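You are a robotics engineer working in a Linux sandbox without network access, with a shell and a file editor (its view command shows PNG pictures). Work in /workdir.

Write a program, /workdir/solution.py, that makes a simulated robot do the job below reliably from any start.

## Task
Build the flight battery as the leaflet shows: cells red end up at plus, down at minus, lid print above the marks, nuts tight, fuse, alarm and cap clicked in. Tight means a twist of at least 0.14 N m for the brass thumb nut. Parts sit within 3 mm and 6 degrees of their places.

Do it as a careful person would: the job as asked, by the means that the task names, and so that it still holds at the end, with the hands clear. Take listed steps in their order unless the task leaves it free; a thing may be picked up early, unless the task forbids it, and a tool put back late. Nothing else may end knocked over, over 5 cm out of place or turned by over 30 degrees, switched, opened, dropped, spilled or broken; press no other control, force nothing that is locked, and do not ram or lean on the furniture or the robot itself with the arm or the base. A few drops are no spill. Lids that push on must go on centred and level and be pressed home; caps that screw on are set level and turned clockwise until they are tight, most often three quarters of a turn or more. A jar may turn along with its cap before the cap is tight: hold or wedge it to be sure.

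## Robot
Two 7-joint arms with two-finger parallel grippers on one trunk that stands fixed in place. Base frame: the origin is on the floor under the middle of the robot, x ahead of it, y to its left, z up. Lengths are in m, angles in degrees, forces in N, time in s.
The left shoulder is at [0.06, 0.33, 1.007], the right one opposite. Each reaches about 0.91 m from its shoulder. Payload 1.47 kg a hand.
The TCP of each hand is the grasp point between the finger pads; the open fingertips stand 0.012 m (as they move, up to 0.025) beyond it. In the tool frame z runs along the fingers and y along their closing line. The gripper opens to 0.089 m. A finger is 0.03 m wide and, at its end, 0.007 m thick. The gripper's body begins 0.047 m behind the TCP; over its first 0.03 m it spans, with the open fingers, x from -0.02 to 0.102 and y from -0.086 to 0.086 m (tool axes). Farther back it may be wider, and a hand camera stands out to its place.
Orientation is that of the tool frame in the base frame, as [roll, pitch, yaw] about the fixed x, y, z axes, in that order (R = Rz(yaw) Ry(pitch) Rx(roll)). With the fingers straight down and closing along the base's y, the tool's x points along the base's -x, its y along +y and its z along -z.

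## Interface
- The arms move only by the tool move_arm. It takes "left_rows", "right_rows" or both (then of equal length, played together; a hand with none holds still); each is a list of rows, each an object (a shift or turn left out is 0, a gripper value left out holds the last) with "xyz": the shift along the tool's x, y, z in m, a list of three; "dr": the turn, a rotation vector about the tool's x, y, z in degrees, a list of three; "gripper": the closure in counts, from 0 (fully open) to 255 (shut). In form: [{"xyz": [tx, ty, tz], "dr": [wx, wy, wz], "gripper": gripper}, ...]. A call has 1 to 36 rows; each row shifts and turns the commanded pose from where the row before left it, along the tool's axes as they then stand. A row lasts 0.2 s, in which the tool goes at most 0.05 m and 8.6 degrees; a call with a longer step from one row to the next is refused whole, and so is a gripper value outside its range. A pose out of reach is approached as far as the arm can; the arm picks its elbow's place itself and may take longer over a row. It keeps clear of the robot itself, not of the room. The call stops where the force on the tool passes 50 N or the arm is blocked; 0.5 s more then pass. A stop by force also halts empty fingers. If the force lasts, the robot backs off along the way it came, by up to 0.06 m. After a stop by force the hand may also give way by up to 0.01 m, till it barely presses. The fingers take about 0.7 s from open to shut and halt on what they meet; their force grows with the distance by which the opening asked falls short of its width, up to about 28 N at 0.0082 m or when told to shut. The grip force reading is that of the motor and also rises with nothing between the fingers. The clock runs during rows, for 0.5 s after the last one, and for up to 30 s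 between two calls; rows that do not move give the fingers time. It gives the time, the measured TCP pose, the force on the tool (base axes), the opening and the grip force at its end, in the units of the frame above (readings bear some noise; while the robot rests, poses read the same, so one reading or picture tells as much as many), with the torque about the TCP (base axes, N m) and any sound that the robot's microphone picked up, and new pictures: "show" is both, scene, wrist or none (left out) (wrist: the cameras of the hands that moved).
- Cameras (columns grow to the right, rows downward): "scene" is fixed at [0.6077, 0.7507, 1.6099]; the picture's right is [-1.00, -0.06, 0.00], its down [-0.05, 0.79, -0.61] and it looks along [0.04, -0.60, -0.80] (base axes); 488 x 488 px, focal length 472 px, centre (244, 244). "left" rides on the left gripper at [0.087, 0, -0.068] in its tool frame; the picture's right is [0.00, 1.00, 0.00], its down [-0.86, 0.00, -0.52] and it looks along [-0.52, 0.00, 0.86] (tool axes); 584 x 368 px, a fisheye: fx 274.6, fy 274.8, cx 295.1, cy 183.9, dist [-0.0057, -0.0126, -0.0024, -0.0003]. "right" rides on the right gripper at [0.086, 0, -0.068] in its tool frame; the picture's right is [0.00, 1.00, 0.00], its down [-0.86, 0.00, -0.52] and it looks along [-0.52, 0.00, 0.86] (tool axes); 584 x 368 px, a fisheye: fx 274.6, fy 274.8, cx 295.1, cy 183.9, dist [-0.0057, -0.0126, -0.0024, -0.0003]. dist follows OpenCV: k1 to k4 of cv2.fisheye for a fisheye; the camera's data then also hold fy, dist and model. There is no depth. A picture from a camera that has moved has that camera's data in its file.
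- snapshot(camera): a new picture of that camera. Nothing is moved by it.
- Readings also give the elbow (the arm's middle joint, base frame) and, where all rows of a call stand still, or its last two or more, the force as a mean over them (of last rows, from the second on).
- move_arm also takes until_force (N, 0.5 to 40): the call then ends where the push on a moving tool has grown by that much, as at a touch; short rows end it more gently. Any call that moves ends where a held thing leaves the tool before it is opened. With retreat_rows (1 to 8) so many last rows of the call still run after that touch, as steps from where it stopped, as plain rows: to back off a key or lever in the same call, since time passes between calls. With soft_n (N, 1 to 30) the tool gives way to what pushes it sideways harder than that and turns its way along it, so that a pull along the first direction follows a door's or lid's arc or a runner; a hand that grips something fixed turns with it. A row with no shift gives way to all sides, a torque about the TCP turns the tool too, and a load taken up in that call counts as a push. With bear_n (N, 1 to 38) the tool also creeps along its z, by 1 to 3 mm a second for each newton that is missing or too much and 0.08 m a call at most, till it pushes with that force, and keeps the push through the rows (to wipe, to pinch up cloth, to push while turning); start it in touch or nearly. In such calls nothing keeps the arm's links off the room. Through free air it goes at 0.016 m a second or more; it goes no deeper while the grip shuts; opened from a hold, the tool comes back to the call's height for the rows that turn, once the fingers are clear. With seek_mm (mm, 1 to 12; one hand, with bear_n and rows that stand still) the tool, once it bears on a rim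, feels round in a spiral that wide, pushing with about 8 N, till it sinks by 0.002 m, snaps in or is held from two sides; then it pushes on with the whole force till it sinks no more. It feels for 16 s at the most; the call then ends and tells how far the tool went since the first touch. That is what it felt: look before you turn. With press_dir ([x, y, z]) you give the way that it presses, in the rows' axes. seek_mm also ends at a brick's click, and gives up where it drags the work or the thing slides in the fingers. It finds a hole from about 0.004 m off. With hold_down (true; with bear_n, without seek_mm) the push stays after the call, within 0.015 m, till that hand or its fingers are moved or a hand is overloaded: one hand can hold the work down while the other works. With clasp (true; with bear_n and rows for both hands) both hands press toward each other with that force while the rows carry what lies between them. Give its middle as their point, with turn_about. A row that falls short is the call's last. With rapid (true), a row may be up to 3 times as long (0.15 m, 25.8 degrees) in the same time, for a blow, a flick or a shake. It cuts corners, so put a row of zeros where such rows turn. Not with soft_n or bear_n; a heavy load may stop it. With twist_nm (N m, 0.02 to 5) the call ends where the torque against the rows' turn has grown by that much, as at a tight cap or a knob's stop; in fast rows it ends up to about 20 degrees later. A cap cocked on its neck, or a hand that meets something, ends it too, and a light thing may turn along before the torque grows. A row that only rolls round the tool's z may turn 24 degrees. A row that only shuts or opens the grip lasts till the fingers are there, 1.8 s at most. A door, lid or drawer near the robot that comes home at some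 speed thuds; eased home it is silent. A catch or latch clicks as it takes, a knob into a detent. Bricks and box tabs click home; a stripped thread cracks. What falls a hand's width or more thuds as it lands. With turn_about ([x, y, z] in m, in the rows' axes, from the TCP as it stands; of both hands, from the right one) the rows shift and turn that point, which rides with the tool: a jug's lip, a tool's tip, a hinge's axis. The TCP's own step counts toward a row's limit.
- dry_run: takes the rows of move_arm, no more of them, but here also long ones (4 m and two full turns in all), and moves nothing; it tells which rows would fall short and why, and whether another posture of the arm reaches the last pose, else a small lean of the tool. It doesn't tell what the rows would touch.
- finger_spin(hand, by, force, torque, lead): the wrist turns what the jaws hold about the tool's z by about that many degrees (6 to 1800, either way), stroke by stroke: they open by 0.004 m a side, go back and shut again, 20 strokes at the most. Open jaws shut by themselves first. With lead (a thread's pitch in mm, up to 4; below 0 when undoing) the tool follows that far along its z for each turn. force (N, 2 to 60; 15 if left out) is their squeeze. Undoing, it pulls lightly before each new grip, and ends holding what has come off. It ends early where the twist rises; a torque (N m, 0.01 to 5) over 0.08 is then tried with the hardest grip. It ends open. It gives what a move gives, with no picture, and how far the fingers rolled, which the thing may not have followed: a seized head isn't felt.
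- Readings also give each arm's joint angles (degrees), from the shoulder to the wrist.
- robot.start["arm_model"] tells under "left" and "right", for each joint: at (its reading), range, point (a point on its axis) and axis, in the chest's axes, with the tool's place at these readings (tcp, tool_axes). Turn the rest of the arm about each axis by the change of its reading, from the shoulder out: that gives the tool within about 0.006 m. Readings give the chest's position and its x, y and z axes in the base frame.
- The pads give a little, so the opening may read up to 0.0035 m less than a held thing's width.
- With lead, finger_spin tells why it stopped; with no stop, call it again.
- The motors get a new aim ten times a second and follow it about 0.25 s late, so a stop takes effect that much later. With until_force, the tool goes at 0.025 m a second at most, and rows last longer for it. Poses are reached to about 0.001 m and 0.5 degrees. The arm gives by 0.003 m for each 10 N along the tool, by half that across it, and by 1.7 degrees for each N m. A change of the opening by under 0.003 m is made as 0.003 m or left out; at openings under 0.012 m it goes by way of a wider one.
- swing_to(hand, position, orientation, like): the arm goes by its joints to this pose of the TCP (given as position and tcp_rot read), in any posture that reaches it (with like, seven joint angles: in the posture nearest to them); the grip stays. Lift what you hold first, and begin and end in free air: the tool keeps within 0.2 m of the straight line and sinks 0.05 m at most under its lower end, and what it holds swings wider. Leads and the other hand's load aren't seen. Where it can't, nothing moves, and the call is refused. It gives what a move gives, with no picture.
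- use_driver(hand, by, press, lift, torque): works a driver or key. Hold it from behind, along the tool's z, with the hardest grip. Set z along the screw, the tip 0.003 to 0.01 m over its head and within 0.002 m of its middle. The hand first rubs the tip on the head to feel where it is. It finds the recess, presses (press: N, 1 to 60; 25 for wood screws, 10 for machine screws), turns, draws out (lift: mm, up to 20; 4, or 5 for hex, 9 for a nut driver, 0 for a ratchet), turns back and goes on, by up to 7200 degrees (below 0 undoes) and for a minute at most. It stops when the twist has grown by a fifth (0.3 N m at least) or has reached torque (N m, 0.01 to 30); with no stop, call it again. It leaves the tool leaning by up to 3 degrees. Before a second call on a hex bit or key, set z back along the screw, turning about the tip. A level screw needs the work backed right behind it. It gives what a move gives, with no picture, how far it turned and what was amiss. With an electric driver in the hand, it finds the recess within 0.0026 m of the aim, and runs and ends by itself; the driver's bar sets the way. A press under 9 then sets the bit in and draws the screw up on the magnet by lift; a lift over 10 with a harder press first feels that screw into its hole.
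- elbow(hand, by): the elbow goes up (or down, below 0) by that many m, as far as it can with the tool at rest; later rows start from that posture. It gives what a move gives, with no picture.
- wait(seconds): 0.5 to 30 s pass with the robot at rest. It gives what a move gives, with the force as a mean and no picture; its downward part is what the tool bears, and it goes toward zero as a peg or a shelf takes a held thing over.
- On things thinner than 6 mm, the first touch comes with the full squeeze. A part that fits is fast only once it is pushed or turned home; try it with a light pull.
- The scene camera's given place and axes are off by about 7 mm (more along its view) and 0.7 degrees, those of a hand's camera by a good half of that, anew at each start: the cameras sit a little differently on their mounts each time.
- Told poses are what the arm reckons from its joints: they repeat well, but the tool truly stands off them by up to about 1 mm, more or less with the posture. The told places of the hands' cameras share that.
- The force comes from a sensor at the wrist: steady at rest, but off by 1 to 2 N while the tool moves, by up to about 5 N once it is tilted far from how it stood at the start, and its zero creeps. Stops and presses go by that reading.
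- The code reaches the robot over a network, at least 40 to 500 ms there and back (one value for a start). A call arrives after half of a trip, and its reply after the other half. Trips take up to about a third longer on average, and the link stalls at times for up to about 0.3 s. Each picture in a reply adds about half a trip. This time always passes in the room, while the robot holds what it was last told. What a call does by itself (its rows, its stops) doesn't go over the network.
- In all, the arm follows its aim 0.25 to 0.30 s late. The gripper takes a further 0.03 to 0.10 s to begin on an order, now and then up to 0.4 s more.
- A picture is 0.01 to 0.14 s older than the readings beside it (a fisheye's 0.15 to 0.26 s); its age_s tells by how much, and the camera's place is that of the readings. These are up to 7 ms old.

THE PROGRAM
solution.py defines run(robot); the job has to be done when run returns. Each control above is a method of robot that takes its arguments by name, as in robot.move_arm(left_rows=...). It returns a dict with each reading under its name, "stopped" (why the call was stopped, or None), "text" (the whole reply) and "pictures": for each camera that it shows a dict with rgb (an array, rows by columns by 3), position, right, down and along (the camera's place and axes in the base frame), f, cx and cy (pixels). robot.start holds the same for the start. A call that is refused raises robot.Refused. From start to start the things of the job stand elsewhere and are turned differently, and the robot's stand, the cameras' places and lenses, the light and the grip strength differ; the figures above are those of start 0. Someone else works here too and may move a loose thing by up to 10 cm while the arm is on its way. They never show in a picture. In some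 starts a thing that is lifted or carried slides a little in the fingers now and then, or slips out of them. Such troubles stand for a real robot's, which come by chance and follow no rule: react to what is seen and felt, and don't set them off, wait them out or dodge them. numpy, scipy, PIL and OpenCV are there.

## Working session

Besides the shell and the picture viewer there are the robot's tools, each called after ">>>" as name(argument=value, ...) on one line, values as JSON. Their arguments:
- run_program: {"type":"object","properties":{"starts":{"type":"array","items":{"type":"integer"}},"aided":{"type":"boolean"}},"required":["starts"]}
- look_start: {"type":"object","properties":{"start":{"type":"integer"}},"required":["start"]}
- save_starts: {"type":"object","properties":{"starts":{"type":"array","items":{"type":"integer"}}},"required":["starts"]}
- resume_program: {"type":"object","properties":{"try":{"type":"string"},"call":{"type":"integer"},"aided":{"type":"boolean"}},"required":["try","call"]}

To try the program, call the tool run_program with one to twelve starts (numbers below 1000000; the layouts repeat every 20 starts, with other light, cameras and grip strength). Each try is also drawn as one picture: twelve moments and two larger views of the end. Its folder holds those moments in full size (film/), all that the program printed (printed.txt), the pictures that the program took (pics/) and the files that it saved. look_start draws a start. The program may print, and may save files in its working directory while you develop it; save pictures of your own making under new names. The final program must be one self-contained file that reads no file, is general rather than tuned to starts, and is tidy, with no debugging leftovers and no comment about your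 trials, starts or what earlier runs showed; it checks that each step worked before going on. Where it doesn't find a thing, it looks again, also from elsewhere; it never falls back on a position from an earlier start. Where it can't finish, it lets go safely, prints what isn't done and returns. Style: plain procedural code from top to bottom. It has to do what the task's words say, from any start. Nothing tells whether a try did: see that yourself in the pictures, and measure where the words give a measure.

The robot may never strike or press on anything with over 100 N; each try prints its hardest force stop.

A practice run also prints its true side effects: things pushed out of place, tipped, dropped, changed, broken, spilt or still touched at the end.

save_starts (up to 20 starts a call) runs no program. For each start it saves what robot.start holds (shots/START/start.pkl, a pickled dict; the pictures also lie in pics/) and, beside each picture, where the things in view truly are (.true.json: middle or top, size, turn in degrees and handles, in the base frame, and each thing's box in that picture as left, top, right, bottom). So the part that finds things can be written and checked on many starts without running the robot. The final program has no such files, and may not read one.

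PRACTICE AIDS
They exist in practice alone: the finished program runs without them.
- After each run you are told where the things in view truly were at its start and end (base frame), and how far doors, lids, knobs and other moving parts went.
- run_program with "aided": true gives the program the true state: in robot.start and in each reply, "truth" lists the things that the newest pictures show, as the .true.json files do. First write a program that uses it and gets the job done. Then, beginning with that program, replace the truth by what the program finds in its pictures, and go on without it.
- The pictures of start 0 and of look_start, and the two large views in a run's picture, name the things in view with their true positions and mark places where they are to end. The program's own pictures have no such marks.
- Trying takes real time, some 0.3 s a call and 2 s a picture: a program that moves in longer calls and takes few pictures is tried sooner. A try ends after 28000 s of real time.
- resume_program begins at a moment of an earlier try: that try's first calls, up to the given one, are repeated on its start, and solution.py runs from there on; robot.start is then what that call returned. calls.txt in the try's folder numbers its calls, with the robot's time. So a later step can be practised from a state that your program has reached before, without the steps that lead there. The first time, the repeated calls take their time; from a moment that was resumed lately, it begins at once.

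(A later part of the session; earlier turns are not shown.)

```bash
cd /workdir/dev; cat src/f_handling.py
```

```text
# ---------------------------------------------------------------- taking stock

STOCK = {"tray": 1, "rack": 1, "base": 1, "lid": 1, "panel": 2, "cell": 6, "grid": 1,
         "fuse": 1, "cap": 1, "link": 3, "nut": 2, "alarm": 1}
OPEN = 0.0888
HELD_DOUBT = spread((1.5, 0.25, 1.5), (0.5, 3, 0.7))  # in the tool's axes: a held thing slides and turns along the pads
PACK_DOUBT = spread((2, 2, 0.7), (0.1, 0.1, 1))
VIEW_DOUBTS = [spread(0.15, 0.05), spread(1.5, 0.3)]  # of the working hand's camera and of the other one


def of_kind(kind):
    return [thing for thing in things if thing["kind"] == kind]


def from_above(hand, x, y, height, heading=0):
    """The tool pose whose camera looks straight down on a place on the hand's own side."""
    return aimed(pointing(-heading * side_of(hand), 31), np.array([x, y * side_of(hand), TABLE]), height)


def calibrate_camera(robot, hand):
    for x, y in ((0.55, 0.55), (0.75, 0.55), (0.55, 0.2), (0.65, 0.4)):
        if travel(robot, hand, from_above(hand, x, y, 0.35)):
            views = []
            for width in (0.012, 0.044, OPEN):
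                set_opening(robot, hand, width)
                views += pictures(robot, hand)
            if calibrate(hand, views):
                return True
    return False


def look_over_table(robot, aside):
    views = []
    for hand in (hand for hand in HANDS if hand not in holding):
        park(robot, OTHER[hand])
        set_opening(robot, hand, OPEN)
        for x, y, heading in ((0.6, 0.42, 0), (0.82, 0.38, 0), (0.79, 0.12, 15), (0.58, 0.12, 15)):
            if any(travel(robot, hand, from_above(hand, x - aside, y + aside, height, heading)) for height in (0.29, 0.34)):
                views += pictures(robot, hand)
        park(robot, hand)
    return views


def is_there(group, views, doubt, least=0.55):
    """Whether the pictures show a group of things about where it should be; it is measured on the way."""
    before = [thing["pose"] for thing in group]
    views = views_of(views, middle_of(group[0]), group[0]["shape"]["radius"])
    (good, count), = measure([group], views, [doubt], [spread(1, 0.3)] * len(views),
                             NARROW_REACHES if is_small(group[0]) else WIDE_REACHES)
    there = good > least * (count + 10)
    for thing, pose in zip(group, before):
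        thing["pose"] = thing["pose"] if there else pose
    return there


def host_of(place):
    return next(thing for thing in of_kind(place["host"]) if "fitted" in thing)


def place_pack(pose):
    """Puts the base level on the table at a pose, and all fitted parts on their seats."""
    base, = of_kind("base")
    base["pose"] = frame((*pose[:2, 3], TABLE), turn_onto(pose[:3, 2], Z) @ pose[:3, :3])
    for kind in ("grid", "lid", None):
        for thing in things:
            if thing.get("fitted") and kind in (thing["kind"], None):
                thing["pose"] = host_of(thing["fitted"])["pose"] @ thing["fitted"]["pose"]


def pack_with(host=None):
    """The fitted parts that show where the pack is, with this one or else the top one first."""
    place_pack(of_kind("base")[0]["pose"])
    parts = [thing for kind in ("lid", "grid", "base") for thing in of_kind(kind) if "fitted" in thing]
    return sorted(parts, key=lambda thing: thing is not host)


def find_pack(views):
    """Finds the pack as far as it is built, after it may have been pushed aside."""
    if is_there(pack_with(), views, PACK_DOUBT):
        return
    parts, before = pack_parts(), of_kind("base")[0]["pose"]
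    kind = f"pack of {len(parts)}"
    BLOCKS[kind] = [{**block, "mid": carry(inverse(before) @ part["pose"], block["mid"])}
                    for part in sorted(parts, key=lambda part: list(BLOCKS).index(part["kind"]))
                    for block in part["shape"]["blocks"]]
    things[:] = all_but(*parts)
    expect(views, things)
    found = search(kind, views, before[:3, 3], 0.2)
    things.extend(parts)
    pose = require(found, "the pack is not to be seen")["pose"]
    place_pack(pose @ frame(rotation=turn(Z, 180 * (pose[:3, 0] @ before[:3, 0] < 0))))


def find_leaflet(views):
    """Adds the leaflet, which leans at the back of the table, to what the hands keep off."""
    if not of_kind("leaflet") and (foot := white_border(views, 0.424)) is not None:
        things.append(new_thing("leaflet", foot @ frame(rotation=turn(Y, 30))))


def take_stock(robot, aside):
    """Looks over the whole table, and finds all that is not where it was or has not been found yet."""
    views = look_over_table(robot, aside)
    find_leaflet(views)
    things[:] = [thing for thing in things if "fitted" in thing or thing["kind"] == "leaflet"
                 or is_there([thing], views, PACK_DOUBT if stands_level(thing["kind"]) else spread(1, 1))]
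    if pack_parts():
        find_pack(views)
    expect(views, things)
    for kind, count in STOCK.items():
        side = {"tray": -1, "rack": 1}.get(kind, 0)
        while len(of_kind(kind)) < count and (thing := search(kind, views, np.array([0.7, 0.35 * side]), 0.33 if side else 1)):
            things.append(thing)
            for view in views:
                paint(view, thing)
    boards = [thing for thing in things if thing["kind"] in BOARDS]
    measure([[board] for board in boards], views, [spread((8, 8, 0.3), (0.2, 0.2, 4))] * len(boards), reaches=(6, 4, 3, 2))
    for thing in boards + all_but(*boards, *pack_parts(), *of_kind("leaflet")):
        ground(thing)


def close_views(robot, thing, count):
    """Pictures of a thing from nearby and from different sides."""
    spot, views = middle_of(thing), []
    marks = carry(thing["pose"], thing["shape"]["skin"])
    marks = marks[marks[:, 2] > spot[2]]
    marks = marks[::max(len(marks) // 30, 1)]

    def wish(sights):
        earlier = [unit(view["camera"][:3, 3] - spot) for view in views]
        return 4 * np.abs(sights[:, 2] - 0.7) + sum(4 * np.maximum(sights @ sight - 0.4, 0) for sight in earlier)

    for hand in sorted(HANDS, key=lambda hand: np.linalg.norm(shoulder(hand) - spot)):
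        if len(views) < count and hand not in holding:
            park(robot, OTHER[hand])
            set_opening(robot, hand, OPEN)
            while len(views) < count and take_viewpoint(robot, hand, viewpoints(
                    hand, spot, 0.135 + 0.45 * thing["shape"]["radius"], wish, marks, all_but(thing))):
                views += pictures(robot, hand)
    return views


def ground(thing):
    """Takes a thing that seems to be nearly at rest on the table or a board to be quite so. One that has
    nothing to lean on may seem further off."""
    shape, pose = thing["shape"], thing["pose"]
    flat = settled(shape, pose)
    tilt, sink = angle_between(flat[2, :3], pose[2, :3]) * DEGREE, carry(flat, shape["middle"])[2] - middle_of(thing)[2]
    props = cloud_of(all_but(thing))
    alone = gap(shape, pose, props[props[:, 2] > carry(pose, shape["corners"])[:, 2].min() + 4 * MM]) > 4 * MM
    standing_plate = thing["kind"] == "panel" and abs(flat[2, 1]) < 0.9
    if max(tilt / (5 * DEGREE), tilt * shape["radius"] / (3 * MM), abs(sink) / (3 * MM)) < (2 if alone else 1):
        thing["pose"] = shifted(pose, sink * Z) if standing_plate else flat
    else:
        thing["pose"] = shifted(pose, np.clip(-height_of(shape, pose), 0, 2 * MM) * Z)


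def inspect(robot, thing):
    """Finds a loose thing's pose from nearby, also if it has been shifted. Gives the pictures."""
    kind = thing["kind"]
    for _ in range(3):
        views, spot = close_views(robot, thing, 2 if kind in ("cell", "panel") else 3), middle_of(thing)
        require(views, f"no camera gets near the {kind}")
        things[:] = all_but(thing)
        expect(views, things)
        found = thing_near(kind, views, spot, [thing["pose"]])
        if found["match"] < 0.4 or found["fit"] < 0.55:
            found = require(search(kind, views, spot, 0.14), f"the {kind} is not where it was")
        thing["pose"] = found["pose"]
        things.append(thing)
        ground(thing)
        if np.linalg.norm(middle_of(thing) - spot) < 0.03:
            return views
    raise Setback(f"the {kind} does not stay put")


# ---------------------------------------------------------------- taking and setting down

def feel_way(robot, hand, goal, force=5):
    """Moves to a pose, slowly at the end, until it is there or something is felt. Gives the distance left."""
    way = goal[:3, 3] - tool(hand)[:3, 3]
    if np.linalg.norm(way) < 9 * MM or not move(robot, hand, shifted(goal, -6 * MM * unit(way)), pace=3 * MM,
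                                                until_force=force):
        move(robot, hand, goal, pace=1 * MM, until_force=force)
    return (goal[:3, 3] - tool(hand)[:3, 3]) @ unit(way)


def commanded(hand):
    return aims.get(hand, tool(hand))


def rise(robot, hand, height):
    """Draws open fingers up and off what is between them."""
    pose = commanded(hand)
    move(robot, hand, shifted(pose, height * way_out(pose)), pace=0.01)


def tilt_in(robot, hand, stand):
    """Gets the fingers round a plate that is as wide as they open: one goes down beside it and pushes it square,
    then the other is rolled down and pressed past its far edge."""
    tip = frame((0, OPEN / 2, tip_at(OPEN)))

    def rolled(aside, depth, angle):
        return stand @ tip @ frame((0, aside * MM, depth), turn(X, angle)) @ inverse(tip)

    move(robot, hand, rolled(4, -0.02, 5), pace=0.01)
    depth = 2 * MM - feel_way(robot, hand, rolled(4, 2 * MM, 5), 2.5)
    move(robot, hand, *[rolled(-3 - k / 4, depth, 5 - k) for k in range(6)], pace=MM)
    move(robot, hand, rolled(-9, depth + 3 * MM, 0), rolled(-9, depth, 0), pace=0.5 * MM, until_force=20)


def grasp(robot, thing, plan, views):
    """Takes hold of a thing as planned, after a last look from just above it."""
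    hand, grip, kind = plan["hand"], plan["grip"], thing["kind"]
    shunned.append(plan)
    sounds.clear()
    park(robot, OTHER[hand])
    set_opening(robot, hand, OPEN)
    stand = thing["pose"] @ plan["pick"]
    require(any(travel(robot, hand, shifted(stand, height * way_out(stand))) for height in (0.05, 0.08)),
            f"there is no clear way to the {kind}")
    last, expected = pictures(robot, hand), thing["pose"]
    (good, count), = measure([[thing]], last, [spread(2, 2)], reaches=NARROW_REACHES if is_small(thing) else WIDE_REACHES)
    thing["pose"] = expected
    require(good >= 0.45 * count, f"the {kind} is not where it was")
    measure([[thing]], last + views, [spread(3, 4)], [spread(0.15, 0.05)] + [spread(0.8, 0.3)] * len(views))
    ground(thing)
    stand = thing["pose"] @ plan["pick"]
    set_opening(robot, hand, plan["opening"])
    move(robot, hand, shifted(stand, 0.04 * way_out(stand)))
    if grip["width"] > OPEN:
        tilt_in(robot, hand, stand)
    left = 0 if grip["width"] > OPEN else feel_way(robot, hand, stand)
    if left < 2.5 * MM:
        if left > 0.7 * MM:
            rise(robot, hand, 0.7 * MM)
        set_opening(robot, hand, squeeze_of(grip))
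    width = readings[hand + "_gripper_width"]
    if left >= 2.5 * MM or not max(squeeze_of(grip) + 1.5 * MM, grip["width"] - 4 * MM) < width < grip["width"] + 5 * MM:
        let_go(robot, hand, plan["opening"])
        raise Setback(f"the fingers did not close on the {kind}")
    off = twist_between(tool(hand), stand)[:3] * (1, 0, 1)
    holding[hand] = {"thing": thing, "grip": grip, "pose": frame(off) @ inverse(grip["pose"])}


def pick(robot, thing, plan, views):
    hand = plan["hand"]
    grasp(robot, thing, plan, views)
    thing["origin"] = tool(hand) @ holding[hand]["pose"]
    require(not move(robot, hand, shifted(commanded(hand), 0.016 * Z), pace=4 * MM)
            and not move(robot, hand, raised(hand, commanded(hand), 0.025), pace=0.01), f"the {thing['kind']} is stuck")


def let_go(robot, hand, opening):
    holding.pop(hand, None)
    set_opening(robot, hand, opening)
    rise(robot, hand, 0.045)


def tool_for(hand, goal):
    """The tool pose that has the held thing at a goal."""
    return goal @ inverse(holding[hand]["pose"])


def follow_slide(hand, views):
    """Finds by its colours how the held thing has slid and turned between the pads."""
    thing, pads = holding[hand]["thing"], tool(hand) @ frame(0.015 * Z)
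    expect(views, all_but(thing))
    score, steps = scorer(thing["shape"], views, middle_of(thing)), np.arange(-3, 4)
    for shift, angle in ((4 * MM, 12 * DEGREE), (2 * MM, 4 * DEGREE), (1 * MM, 1.5 * DEGREE)):
        slides = twisted(np.array([(x * shift, 0, z * shift, 0, a * angle, 0) for x, z, a in product(steps, repeat=3)]))
        poses = pads @ slides @ inverse(pads) @ thing["pose"]
        thing["pose"] = poses[score(poses)[0].argmax()]


def centred(pose, grip):
    """The nearest pose in the tool frame that has the grip's pinch square and midway between the pads."""
    axis = pose[:3, :3] @ grip["axis"]
    rotation = turn_onto(axis, np.sign(axis[1]) * Y) @ pose[:3, :3]
    return frame(carry(pose, grip["spot"]) * (1, 0, 1) - rotation @ grip["spot"], rotation)


def measure_held(hand, views, others=(), doubts=()):
    """Measures the held thing in the fingers, and other groups with it. Gives the share of each that fits."""
    thing, results = holding[hand]["thing"], []
    thing["pose"] = tool(hand) @ centred(holding[hand]["pose"], holding[hand]["grip"])
    before = [other["pose"] for other in things]
    for slid in (False, True):
        if slid:
            set_poses(before)
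            follow_slide(hand, views)
        fits = measure([[thing], *others], views, [HELD_DOUBT, *doubts], VIEW_DOUBTS[:len(views)], WIDE_REACHES,
                       [tool(hand)[:3, :3]] + [np.eye(3)] * len(others))
        results.append((fits[:, 0] / (fits[:, 1] + 5), [other["pose"] for other in things]))
        if results[0][0][0] > 0.72 and apart(thing["pose"], tool(hand) @ holding[hand]["pose"]) < 2 * MM:
            break
    shares, poses = max(results, key=lambda result: result[0][0])
    set_poses(poses if shares[0] > 0.3 else before)
    holding[hand]["pose"] = inverse(tool(hand)) @ thing["pose"]
    return shares


def set_poses(poses):
    for thing, pose in zip(things, poses):
        thing["pose"] = pose


def set_down(robot, hand, goal, release):
    """Carries the held thing to a goal on the table and leaves it there."""
    require(any(travel(robot, hand, shifted(tool_for(hand, goal), height * Z)) for height in (0.04, 0.08)),
            "there is no clear way to set a part down")
    measure_held(hand, pictures(robot, hand))
    stand = tool_for(hand, goal)
    stand = shifted(stand, max(MM - height_of(hand_shape(round(release / MM)), stand), -0.5 * MM) * Z)
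    move(robot, hand, shifted(stand, 0.035 * Z))
    feel_way(robot, hand, stand, 4)
    let_go(robot, hand, release)


def transfer(robot, thing, views, plan):
    """Takes a thing and sets it down as planned."""
    pick(robot, thing, require(plan, f"no grip on the {thing['kind']} is within reach"), views)
    set_down(robot, plan["hand"], plan["goal"], plan["release"])
    shunned.pop()


def hand_over(robot, thing, views, first, second, meeting):
    """Lifts a thing with one hand and passes it to the other."""
    hand = first["hand"]
    pick(robot, thing, first, views)
    require(travel(robot, hand, tool_for(hand, meeting)), f"there is no clear way to pass the {thing['kind']} on")
    measure_held(hand, pictures(robot, hand))
    grasp(robot, thing, second, [])
    let_go(robot, hand, first["opening"])
    park(robot, hand)


def free_shift(thing, cloud, cost_of):
    """The cheapest shift over the table on which a thing meets nothing."""
    margin = min(gap(thing["shape"], thing["pose"], cloud), 0.01) - MM
    shifts = [x * X + y * Y for x, y in product(np.arange(-17, 18) * 8 * MM, repeat=2)
              if x > min(FRONT + 0.03 - middle_of(thing)[0], -MM)]
    return next(shift for shift in sorted(shifts, key=cost_of) if all(
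        gap(thing["shape"], shifted(thing["pose"], share * shift), cloud) > margin for share in np.arange(8, 0, -1) / 8))


def slide(robot, thing, riders, cost_of):
    """Takes hold of a thing and slides it, with what it bears, by the cheapest shift that is free.
    Gives whether there was one."""
    shift = free_shift(thing, cloud_of(all_but(thing, *riders)), cost_of)
    plan = shift.any() and plan_transfer(thing, shifted(thing["pose"], shift)[None], np.zeros(1))
    if plan:
        grasp(robot, thing, plan, [])
        hand, before = plan["hand"], thing["pose"]
        move(robot, hand, shifted(commanded(hand), shift), pace=5 * MM, until_force=15)
        for rider in riders:
            rider["pose"] = thing["pose"] @ inverse(before) @ rider["pose"]
        let_go(robot, hand, plan["release"])
    return bool(plan)


def make_room(robot, thing):
    """Slides the pack away from a part that has fallen beside it. Gives whether it did."""
    (base,), skin = of_kind("base"), cloud_of([thing])

    def cost_of(shift):
        pose = shifted(base["pose"], shift)
        astray = np.maximum(np.abs(pose[:2, 3] - (0.6, 0)) - (0.055, 0.1), 0).sum()
        return 0.3 * np.linalg.norm(shift) + 5 * astray - gap(base["shape"], pose, skin, 0.1)

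    beside = gap(base["shape"], base["pose"], skin, 0.1) < 0.06 and skin[:, 2].min() < TABLE + 0.012
    return beside and slide(robot, base, [part for part in pack_parts() if part is not base], cost_of)


def beyond_reach(spot):
    """How much too far out a place lies for an upright hand."""
    return max(min(np.linalg.norm((spot - shoulder(hand))[:2]) for hand in HANDS) - 0.68, 0)


def fingertip_on(spot, rotation):
    """The pose in which the shut fingers touch a spot with their lowest part."""
    corners = np.array(list(product((-15, 15), (-7, 7), [tip_at(0) / MM - 1]))) * MM
    weights = np.exp(-(corners @ rotation[2]) / (2 * MM))
    return frame(spot, rotation) @ frame(-weights @ corners / weights.sum())


def drag(robot, thing):
    """Draws a fallen part with shut fingertips to where a hand has more room to take it."""
    cloud, spot = cloud_of(all_but(thing)), middle_of(thing)
    tall, low = cloud[cloud[:, 2] > TABLE + 0.03][::5, :2], cloud[cloud[:, 2] > spot[2]][::5]
    shift = free_shift(thing, cloud, lambda shift: (
        abs(np.linalg.norm(shift) - 0.03) + 5 * (beyond_reach(spot + shift) + max(0.57 - spot[0] - shift[0], 0))
        - 4 * min(np.linalg.norm(tall - (spot + shift)[:2], axis=1).min(), 0.12)
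        - 4 * gap(thing["shape"], shifted(thing["pose"], shift), low, 0.025)))
    require(shift.any(), f"there is no room to draw the {thing['kind']} along")
    top = spot + (0.2 - cast(thing["shape"]["blocks"], carry(inverse(thing["pose"]), spot + 0.2 * Z),
                             -thing["pose"][2:3, :3])[0].clip(0, 0.2)) * Z
    stands = np.array([fingertip_on(top, pointing(heading, lean, roll)) for heading, lean, roll in
                       product(range(-180, 180, 20), (5, 20, 35, 50, 65), range(-180, 180, 30))])
    options = [(cost, hand, stand) for hand in HANDS
               for cost, stand in zip(effort(hand, frame(2 * MM * Z) @ stands, 0, shift + 0.04 * Z), stands) if cost < np.inf]
    for _, hand, stand in sorted(options, key=lambda option: option[0]):
        if all(gap(hand_shape(0), shifted(stand, share * shift), cloud) > 2 * MM for share in (0, 0.5, 1)):
            park(robot, OTHER[hand])
            if readings[hand + "_gripper_width"] > 2 * MM:
                set_opening(robot, hand, 0)
            if travel(robot, hand, shifted(stand, 0.04 * Z)):
                move(robot, hand, shifted(stand, 0.012 * Z), pace=0.01)
                move(robot, hand, shifted(stand, -8 * MM * Z), pace=1.5 * MM, until_force=3)
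                move(robot, hand, shifted(tool(hand), shift), pace=4 * MM, bear_n=5, press_dir=(-tool(hand)[2, :3]).tolist())
                thing["pose"] = shifted(thing["pose"], shift)
                return rise(robot, hand, 0.04)
    raise Setback(f"no hand gets at the {thing['kind']}")


def put_away(robot, hand):
    """Lifts the held thing clear and sets it down on a free place. A long part may go back where it was."""
    thing, grip, cloud = holding[hand]["thing"], holding[hand]["grip"], obstacles(hand)
    stands = [shifted(commanded(hand), height * Z) for height in (0, 0.03, 0.06, 0.09, 0.12)]
    move(robot, hand, next((stand for stand in stands if room_at(hand, stand, cloud) > 0.015), stands[-1]), pace=5 * MM)
    park(robot, OTHER[hand])
    measure_held(hand, pictures(robot, hand))
    goals, costs = staging_choices(thing, thing.get("up", Z), middle_of(thing))
    if not is_small(thing) and "origin" in thing:
        as_it_lay, more_costs = staging_choices(thing, settled(thing["shape"], thing["origin"])[2, :3], middle_of(thing))
        goals = np.r_[goals, as_it_lay, [thing["origin"]]]
        costs = np.r_[costs, more_costs + 10, 0 if thing["kind"] == "panel" else 10]
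    stands = tool_for(hand, goals)
    _, best, release = best_stand(hand, grip, stands, goals, cloud_of(all_but(thing)),
                                  costs + effort(hand, stands, grip["width"]), 40)
    require(best is not None, f"the {thing['kind']} cannot be set down")
    set_down(robot, hand, goals[best], release)
```

```bash
cd /workdir/dev; sed -n 1,250p src/g_task.py
```

```text
# ---------------------------------------------------------------- the base

def read_marks(base, views):
    """Which wells are marked plus, from -x on, once the base's pose has the marks toward -y. None if unseen."""
    patch = np.moveaxis(np.mgrid[-7:7.1:1, -21:-20, 3:15.1:1], 0, -1).reshape(-1, 3) * MM
    for view, angle in product(views, (0, 180)):
        pose = base["pose"] @ frame(rotation=turn(Z, angle))
        points = carry(pose, patch + np.outer(WELLS, X)[:, None] * MM)
        eye, pixels = view["camera"][:3, 3], pixels_of(view, points)
        if (unit(eye - pose[:3, 3]) @ pose[:3, 1] < -0.35 and in_picture(view, pixels).all()
                and not blocked(eye, points.reshape(-1, 3), all_but(base) + view["hands"]).any()):
            red, green, _ = np.moveaxis(np.log(sample(view["rgb"], pixels) + 8.0), 2, 0)
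            mark = green < np.median(green) - 0.2
            if (mark.mean(1) > 0.04).all():
                base["pose"] = pose
                return list(((red - green - np.median(red - green)) * mark).sum(1) / mark.sum(1) > 0.1)
    return None


def find_marks(robot):
    """Looks at the base's long sides in turn until its marks are read, and begins the pack with it."""
    base, = require(of_kind("base"), "the base is not to be seen")
    spot = carry(base["pose"], 0.01 * Z)
    for side, hand in product(sorted((base["pose"][:3, 1], -base["pose"][:3, 1]), key=lambda side: side[0]), HANDS):
        marks = spot + 0.023 * side + np.outer(WELLS, base["pose"][:3, 0]) * MM
        park(robot, OTHER[hand])
        if take_viewpoint(robot, hand, viewpoints(hand, spot, 0.18, lambda sights: -8 * sights @ unit(side + 0.7 * Z),
                                                  marks, things)):
            views = pictures(robot, hand)
            require(is_there([base], views, PACK_DOUBT, 0.42), "the base is not where it was")
            if plus := read_marks(base, views):
                base["fitted"] = None
                return plus
    raise Setback("the base's marks are not to be seen")


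def site_for(base):
    """The best pose for the base, crosswise in front of the robot where both hands reach all of it,
    and the small parts that lie in the way there."""
    small = [thing for thing in things if is_small(thing)]
    places = resting_places(base, [turn(Z, yaw) for yaw in range(50, 131, 10)],
                            list(product(np.arange(0.565, 0.63, 0.015), np.arange(-0.09, 0.091, 0.015))),
                            0.008, all_but(base, *small))
    best, site = np.inf, (None, [])
    for pose, room in places:
        cost = np.linalg.norm(pose[:2, 3] - (0.61, 0)) + 0.08 * abs(pose[0, 0]) - min(room, 0.04)
        if cost < best:
            rooms = [gap(base["shape"], pose, cloud_of([thing]), 0.05) for thing in small]
            cost += sum(0.06 if room < 0.028 else 0.05 - room for room in rooms)
            if cost < best:
                best, site = cost, (pose, [thing for thing, room in zip(small, rooms) if room < 0.028])
    return site


def bring_base_near(robot):
    base, = require(of_kind("base"), "the base is not to be seen")
    pose, in_the_way = site_for(base)
    require(pose is not None, "there is no room for the base")
    for thing in in_the_way:
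        views = inspect(robot, thing)
        transfer(robot, thing, views, plan_transfer(thing, *staging_choices(thing, Z, pose[:3, 3], 0.17)))
    views, goals = inspect(robot, base), np.array([pose, pose @ frame(rotation=turn(Z, 180))])
    transfer(robot, base, views, plan_transfer(base, goals, np.zeros(2)))
    inspect(robot, base)
    return True


# ---------------------------------------------------------------- the rack

def borne_by(rack):
    plate = rack["shape"]["blocks"][0]
    return [thing for thing in all_but(rack)
            if (np.abs(carry(inverse(rack["pose"]), middle_of(thing))) < plate["half"])[:2].all()]


def slide_rack(robot, rack, cost_of):
    homes.setdefault("rack", rack["pose"])
    require(slide(robot, rack, borne_by(rack), cost_of), "the rack cannot be slid")


def draw_rack_near(robot, panel):
    """Slides the rack nearer if it holds this panel out of an upright hand's reach: a leaning hand would wedge
    the panel in its holder. Gives whether it did."""
    rack, = require(of_kind("rack"), "the rack is not to be seen")
    upright = [thing for thing in borne_by(rack) if thing["kind"] == "panel" and abs(thing["pose"][2, 2]) > 0.95]
    if not any(thing is panel for thing in upright) or beyond_reach(middle_of(panel)) < 6 * MM:
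        return False
    slide_rack(robot, rack, lambda shift: np.linalg.norm(shift) + sum(
        5 * beyond_reach(middle_of(thing) + shift) for thing in upright))
    return True


def put_rack_back(robot):
    """Gives whether the rack lies where it did; if not, slides it there."""
    rack, = require(of_kind("rack"), "the rack is not to be seen")
    home = homes.get("rack", rack["pose"])
    if apart(rack["pose"], home) < 0.02:
        return True
    slide_rack(robot, rack, lambda shift: apart(shifted(rack["pose"], shift), home))
    return False


# ---------------------------------------------------------------- fitting

# How high over its seat a part is set right on its way in, in mm; the last is just over the rim that takes it.
STATIONS = {"cell": (76, 17), "grid": (55,), "link": (10,), "panel": (54,), "lid": (30,), "nut": (18,),
            "fuse": (13,), "alarm": (11,), "cap": (12,)}
# How high over its seat a part stays until it is spun or pressed home.
PROUD = {"nut": 4 * MM, "fuse": 4.5 * MM, "alarm": 2 * MM, "cap": 2 * MM}
PITCH = 0.8 * MM
TIGHT = 0.2  # N m


def seat(kind, host, x, y, z, inverted=False):
    return {"kind": kind, "host": host, "pose": frame(np.array([x, y, z]) * MM, turn(Y, 180 * inverted))}


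def seats_of(plus):
    """The parts' places in the leaflet's order, each on the part that takes it."""
    return [*[seat("cell", "base", x, 0, 6 if up else 76, not up) for x, up in zip(WELLS, plus)],
            seat("grid", "base", 0, 0, 71), *[seat("link", "grid", x, 0, 5) for x in WINDOWS],
            *[seat("panel", "base", 0, y, 7) for y in (-16.2, 16.2)], seat("lid", "base", 0, 0, 96),
            *[seat("nut", "lid", x, 0, 12) for x in (-STUD, STUD)],
            *[seat(plug, "lid", x, 0, 20) for plug, x in SOCKETS.items()]]


def over(place, local, height):
    """The pose that high over a seat, for a part whose pose on its host is given."""
    return shifted(host_of(place)["pose"] @ local, height * Z)


def side_step(place):
    """Where a long part is held while it is set right, so that it does not hide the pack from its hand's camera."""
    across = host_of(place)["pose"][:3, 1]
    if place["kind"] == "panel":
        return across * place["pose"][1, 3]
    return across * np.sign(across[0]) * 0.04 * (place["kind"] in ("grid", "lid"))


def watch(robot, hand, place, local):
    """Brings the other hand's camera to where it sees the held part and its seat from the side."""
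    thing, other = holding[hand]["thing"], OTHER[hand]
    height = STATIONS[thing["kind"]][-1] * MM
    marks = carry(over(place, local, height), thing["shape"]["skin"])
    if thing["kind"] != "panel":
        marks = marks[marks[:, 2] < marks[:, 2].min() + 0.012]
    marks = marks[::max(len(marks) // 30, 1)]
    spot, stand = marks.mean(0) + 0.01 * Z, tool_for(hand, over(place, local, height))
    working = [{**hand_thing(hand), "pose": shifted(stand, shift)} for shift in (side_step(place), 0 * Z, -height * Z)]
    own = unit(((stand @ CAMERA)[:3, 3] - spot) * (1, 1, 0))

    def wish(sights):
        return 3 * np.abs(sights[:, 2] - 0.5) + 5 * (unit(sights * (1, 1, 0)) @ own) ** 2

    return take_viewpoint(robot, other, viewpoints(other, spot, 0.15 + 0.3 * thing["shape"]["radius"], wish, marks,
                                                   all_but(thing) + working[:1], working))


def follow_studs(views):
    """Moves the pack by what the tips of its studs show, in pictures that have just been measured."""
    before = of_kind("base")[0]["pose"]
    studs, views = new_thing("studs", before), [{**view, "camera": view["refined"]} for view in views]
    (good, count), = measure([[studs]], views, [spread((0.7, 0.7, 0.1), 0.03)], [spread(0.02, 0.01)] * len(views), (3, 2, 2))
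    for thing in things:
        if "fitted" in thing and good > 0.4 * count:
            thing["pose"] = studs["pose"] @ inverse(before) @ thing["pose"]


def misfit(thing, goal):
    """How far aside of a goal the worst corner of a thing is."""
    corners = thing["shape"]["corners"]
    return np.linalg.norm((carry(thing["pose"], corners) - carry(goal, corners))[:, :2], axis=1).max()


def align(robot, hands, place, local, height):
    """Measures the held part against the pack, and moves it until it stands right at that height."""
    hand, kind = hands[0], place["kind"]
    thing, grip = holding[hand]["thing"], holding[hand]["grip"]
    for again in range(4):
        goal = shifted(over(place, local, height), side_step(place))
        if again and misfit(thing, goal) < 1.5 * MM:
            break
        require(not move(robot, hand, tool_for(hand, goal), pace=8 * MM), "the hand met something")
        views = pictures(robot, *hands)
        shares = measure_held(hand, views, [pack_with(host_of(place))], [PACK_DOUBT])
        require(shares[0] > 0.3, f"the {kind} is not to be seen in the fingers")
        require(shares[1] > 0.4, "the pack is not where it was")
        if kind in ("grid", "lid", "nut"):
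            follow_studs(views)
        require(hand_room(grip["width"] + 2 * MM, tool_for(hand, over(place, local, 0)), cloud_of(all_but(thing))) > -MM,
                f"the {kind} has slid too far in the fingers")


def offer(robot, hand, place, local):
    """Carries the held part to the pack, high enough to miss it if it has been shifted, and then down to just
    over its seat. Gives the hands whose cameras watch it."""
    thing, heights = holding[hand]["thing"], np.array(STATIONS[place["kind"]]) * MM
    for again in (False, True):
        goal = shifted(over(place, local, heights[0]), side_step(place))
        extra = max(0.14 - height_of(thing["shape"], goal), 0.02)
        behind = max(host_of(place)["pose"][0, 3] + 0.04 - goal[0, 3], 0) * X * (place["kind"] == "panel")
        stand = tool_for(hand, goal)
        require(any(travel(robot, hand, raised(hand, shifted(stand, shift), height))
                    for shift, height in ((behind, extra), (0, extra), (0, extra + 0.03), (0, 0.015))),
                "there is no clear way to the pack")
        if again or is_there(pack_with(), pictures(robot, hand), PACK_DOUBT):
            break
        find_pack(look_over_table(robot, 0))
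    if behind.any():
        move(robot, hand, shifted(stand, (tool(hand)[2, 3] - stand[2, 3]) * Z))
    hands = (hand, OTHER[hand]) if watch(robot, hand, place, local) else (hand,)
    align(robot, hands, place, local, heights[0] + 0.012)
    if len(heights) > 1:
        move(robot, hand, tool_for(hand, over(place, local, heights[0])), pace=5 * MM)
        require(not move(robot, hand, tool_for(hand, over(place, local, heights[1])), pace=4 * MM, until_force=5),
                f"the {place['kind']} met something on its way in")
    return hands


def height_over(thing, place):
    return thing["pose"][2, 3] - over(place, place["pose"], 0)[2, 3]


def has_snapped():
    return any("snap" in sound or "click" in sound for sound in sounds)


def press(robot, hand, home, rim, most):
    """Pushes a plug down, harder step by step, till it snaps in or stays as high as a rim. The arm bends aside
    under the load and would tip the pack, so each step gives way to that. Gives how high over its home the tool got."""
    aim = commanded(hand)
    unloaded = np.array(note(robot.wait(seconds=0.5))[hand + "_contact_force"])
    for _ in range(40):
        force, height = readings[hand + "_contact_force"] - unloaded, tool(hand)[2, 3] - home
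        if has_snapped() or force[2] > (9 if height > rim else most) or height < -2.5 * MM:
            break
        aims[hand], aim = aim, shifted(aim, np.r_[0.25 * force[:2], -1.2] * MM)
        move(robot, hand, aim)
    aims[hand] = aim
    move(robot, hand, tool(hand), pace=3 * MM)
    return height


def lower_in(robot, hands, place, local):
    """Lowers the held part into its place, trying a little aside where it meets a rim."""
    hand, height, rest = hands[0], STATIONS[place["kind"]][-1] * MM, PROUD.get(place["kind"], 0)
    steps = host_of(place)["pose"][:3, :3] * (1.35 if place["kind"] == "panel" else 0.45, 0.45, 0) * MM
    for attempt in range(14):
        if attempt % 2 == 0:
            align(robot, hands, place, local, height)
```

```bash
cd /workdir/dev; sed -n 250,500p src/g_task.py
```

```text
            align(robot, hands, place, local, height)
        aside = steps @ turn(Z, 137 * attempt) @ X * (max(attempt - 1, 0) / 2) ** 0.7
        stand = shifted(tool_for(hand, over(place, local, height)), aside)
        move(robot, hand, stand, pace=8 * MM)
        move(robot, hand, shifted(stand, (rest - height - 3 * MM) * Z), pace=max(MM, height / 33), until_force=4)
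        left = height_over(holding[hand]["thing"], place)
        if place["kind"] in SOCKETS:
            left = press(robot, hand, stand[2, 3] - height, rest + 2.3 * MM, 26)
        if left < rest + 2.3 * MM:
            return
        move(robot, hand, stand, pace=4 * MM)
    raise Setback(f"the {place['kind']} does not go in")


def sits(thing, place, views, doubts, proud=0.0):
    """Measures a part that has been let go. Gives whether it stands straight on its seat, or up to so much higher."""
    height = np.clip(height_over(thing, place), 0, proud)
    pack, middle = pack_with(host_of(place)), frame(thing["shape"]["middle"])
    thing["pose"] = over(place, place["pose"], height)
    (good, count), _ = measure([[thing], pack], views, [spread(1.5, 2), PACK_DOUBT], doubts[:len(views)], WIDE_REACHES)
    error = twist_between(over(place, place["pose"], 0) @ middle, thing["pose"] @ middle)
    return (good > 0.4 * count and np.linalg.norm(error[:2]) < 2.5 * MM and np.linalg.norm(error[3:]) < 6 * DEGREE
            and -2.5 * MM < height_over(thing, place) < proud + 2.3 * MM)


def seen_to_sit(robot, thing, place, proud=0.0):
    return sits(thing, place, close_views(robot, thing, 2), [spread(1, 0.3)] * 2, proud)


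# ---------------------------------------------------------------- making fast

def stand_over(robot, thing, place, height, opening):
    """Brings the handier arm upright over a part that stands in its place. Gives that hand, and the tool pose
    that has the fingertips so high over the part's lower end."""
    along = host_of(place)["pose"][:3, 0]
    heading, spot = np.degrees(np.arctan2(along[1], along[0])), thing["pose"][:3, 3] + (height + 0.07) * Z
    poses = [frame(spot, pointing(heading + angle, 0)) for angle in (0, 180)]
    options = [(strain(angles) + 3 * stretch(hand, pose), hand, pose) for hand, pose in product(HANDS, poses)
               if (angles := posture(hand, pose)) is not None]
    for _, hand, pose in sorted(options, key=lambda option: option[0]):
        park(robot, OTHER[hand])
        set_opening(robot, hand, 0.06)
        if travel(robot, hand, pose):
            proud = np.clip(height_over(thing, place), 0, PROUD[thing["kind"]])
            require(sits(thing, place, pictures(robot, hand), VIEW_DOUBTS, PROUD[thing["kind"]]),
                    f"the {thing['kind']} is not in its place")
            set_opening(robot, hand, opening)
            stand = frame(over(place, place["pose"], proud + height + tip_at(opening))[:3, 3], pose[:3, :3])
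            move(robot, hand, shifted(stand, 0.02 * Z), pace=0.01)
            return hand, stand
    raise Setback("there is no clear way to the pack")


def spin(robot, nut, place, degrees):
    """Spins a nut on its stud by so much at the most. Gives whether it came tight."""
    hand, stand = stand_over(robot, nut, place, 6 * MM, 0.036)
    reached, tight = feel_way(robot, hand, stand) < 2 * MM, False
    aims.pop(hand, None)
    while reached and degrees > 100 and not tight:
        reply = note(robot.finger_spin(hand=hand, by=min(degrees, 1080), force=15, torque=TIGHT, lead=PITCH / MM))
        degrees -= min(degrees, 1080)
        tight = "rose to the torque" in (reply["stopped"] or "")
    let_go(robot, hand, 0.036)
    require(reached, "the fingers do not get round the nut")
    return tight


def run_down(robot, nut, place):
    """Spins a nut nearly down to the lid, as one tight nut alone would lever the lid's other end up.
    Gives whether it went down."""
    for _ in range(3):
        if height_over(nut, place) > 1.8 * MM:
            spin(robot, nut, place, 360 * (min(height_over(nut, place), PROUD["nut"]) - 0.8 * MM) / PITCH)
            nut["pose"] = over(place, place["pose"], 1.5 * MM)
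            require(seen_to_sit(robot, nut, place, PROUD["nut"]), "the nut is not on its stud")
    return height_over(nut, place) < 2.5 * MM


def tighten_nuts(robot):
    one, other = of_kind("nut")
    for nut in (one, other, one):
        require(spin(robot, nut, nut["fitted"], 2160), "a nut does not come tight")
    return all(seen_to_sit(robot, nut, nut["fitted"]) for nut in (one, other))


def press_home(robot, plug, place):
    """Pushes a plug down with the shut fingertips. Gives whether it snapped in."""
    hand, stand = stand_over(robot, plug, place, plug["shape"]["edges"][0][:, 2].max(), 0)
    home = stand[2, 3] - np.clip(height_over(plug, place), 0, PROUD[plug["kind"]])
    move(robot, hand, stand, pace=1 * MM, until_force=4)
    press(robot, hand, home, np.inf, 36)
    rise(robot, hand, 0.04)
    return has_snapped()


def make_fast(robot, thing, place):
    """Spins or presses home what needs it, and takes the part into the pack."""
    kind = thing["kind"]
    if kind == "nut":
        thing["placed"] = run_down(robot, thing, place)
        require(thing["placed"], "the nut does not take the thread")
    elif kind in SOCKETS:
        thing["placed"] = has_snapped() or press_home(robot, thing, place)
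        require(thing["placed"], f"the {kind} does not click in")
        thing["pose"] = over(place, place["pose"], 0)
    thing["fitted"] = place
    return True


# ---------------------------------------------------------------- the job

def insert(robot, plan, place, local):
    """Fits the held part and looks whether it sits. One that slips out over its seat is looked for there first."""
    hand, kind = plan["hand"], place["kind"]
    thing = holding[hand]["thing"]
    try:
        hands = offer(robot, hand, place, local)
        lower_in(robot, hands, place, local)
    except Setback:
        if hand not in holding and misfit(thing, over(place, local, 0)) < 8 * MM:
            things.append({**thing, "pose": over(place, local, PROUD.get(kind, 0))})
        raise
    let_go(robot, hand, plan["release"])
    require(kind in SOCKETS and has_snapped() or sits(thing, place, pictures(robot, *hands), VIEW_DOUBTS, PROUD.get(kind, 0)),
            f"the {kind} does not sit in its place")


def advance(robot, place):
    """Takes the handiest loose part for a seat and fits it, or sets it where a better grip can be had.
    Gives whether the seat is filled."""
    kind, up, host = place["kind"], place["pose"][2, :3], host_of(place)["pose"]
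    loose = require([thing for thing in of_kind(kind) if "fitted" not in thing], f"no loose {kind} is to be seen")
    thing = min(loose, key=lambda thing: angle_between(thing["pose"][2, :3], up) / 100 + middle_of(thing)[0]
                + 0.1 * thing.get("tries", 0) - 9 * over_pack(middle_of(thing)))
    thing["tries"], thing["up"], before = thing.get("tries", 0) + 1, up, thing["pose"]
    if thing.pop("placed", True) and sameness(kind, before, host @ place["pose"]) < 0.012:
        if seen_to_sit(robot, thing, place, PROUD.get(kind, 0)):
            return make_fast(robot, thing, place)
        thing["pose"] = before
    if kind == "panel" and draw_rack_near(robot, thing):
        return False
    views, goals = inspect(robot, thing), host @ place["pose"] @ symmetries(kind)
    way_in = side_step(place) + (STATIONS[kind][0] + 25) * MM * Z
    fallen = not is_small(thing) and (abs(thing["pose"][2, 2]) < 0.95 if kind == "panel" else thing["pose"][2, 2] < 0.7)
    if plan := plan_transfer(thing, goals, np.zeros(len(goals)), way_in):
        pick(robot, thing, plan, views)
    elif fallen and (plans := plan_handover(thing, goals, way_in)):
        hand_over(robot, thing, views, *plans)
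        plan = plans[1]
    else:
        if not fallen and (plan := plan_staging(thing, up, goals, way_in)):
            transfer(robot, thing, views, plan)
        elif not make_room(robot, thing):
            drag(robot, thing)
        thing["tries"] -= 2
        return False
    insert(robot, plan, place, inverse(host) @ plan["goal"])
    return make_fast(robot, thing, place)


def free_hands(robot):
    """Sets down what is held and withdraws both arms."""
    for hand in HANDS:
        if hand in holding:
            put_away(robot, hand)
    for hand in HANDS:
        if not is_parked(hand):
            travel(robot, hand, raised(hand, tool(hand), 0.05), False)
    for hand in HANDS * 2:
        park(robot, hand)


def persist(robot, step, *arguments):
    """Repeats a step until it gives its result. After a setback the hands are freed and the table is looked
    over again, each time from a little elsewhere."""
    trouble = None
    shunned.clear()
    for attempt in range(12):
        try:
            if trouble:
                free_hands(robot)
                take_stock(robot, 0.035 * (attempt % 3 - 1))
                trouble = None
            if result := step(robot, *arguments):
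                return result
        except (Setback, robot.Refused) as setback:
            trouble = setback
    raise Setback(trouble or "it does not get any further")


def get_bearings(robot):
    """Finds how the cameras sit, and then what lies on the table."""
    free_hands(robot)
    for hand in HANDS:
        require(hand in mounts or calibrate_camera(robot, hand), f"the {hand} camera does not show its fingers")
    for aside in (0, 0.035, -0.035):
        if any(len(of_kind(kind)) < count for kind, count in STOCK.items()):
            take_stock(robot, aside)
    return True


def check_plug(robot, plug):
    """Gives whether a plug is seen to be home still, if need be after another push."""
    if seen_to_sit(robot, plug, plug["fitted"]):
        return True
    sounds.clear()
    return press_home(robot, plug, plug["fitted"])


def build(robot, seats):
    last_nut = [place for place in seats if place["kind"] == "nut"][-1]
    for place in seats:
        if not any(thing.get("fitted") is place for thing in things):
            persist(robot, advance, place)
            if place is last_nut:
                persist(robot, tighten_nuts)
    persist(robot, put_rack_back)
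    for kind in SOCKETS:
        persist(robot, check_plug, *of_kind(kind))


def run(robot):
    note(robot.start)
    try:
        persist(robot, get_bearings)
        persist(robot, bring_base_near)
        build(robot, seats_of(persist(robot, find_marks)))
    except Setback as setback:
        fitted = [thing["kind"] for thing in pack_parts()]
        missing = [f"{count - fitted.count(kind)} {kind}" for kind, count in STOCK.items()
                   if kind not in BOARDS and fitted.count(kind) < count]
        print(f"Not done: {setback}. Still to fit: {', '.join(missing)}.")
    for _ in range(2):
        try:
            return free_hands(robot)
        except Setback:
            for hand in list(holding):
                feel_way(robot, hand, shifted(tool(hand), -0.2 * Z), 3)
                let_go(robot, hand, min(readings[hand + "_gripper_width"] + 0.012, OPEN))
```

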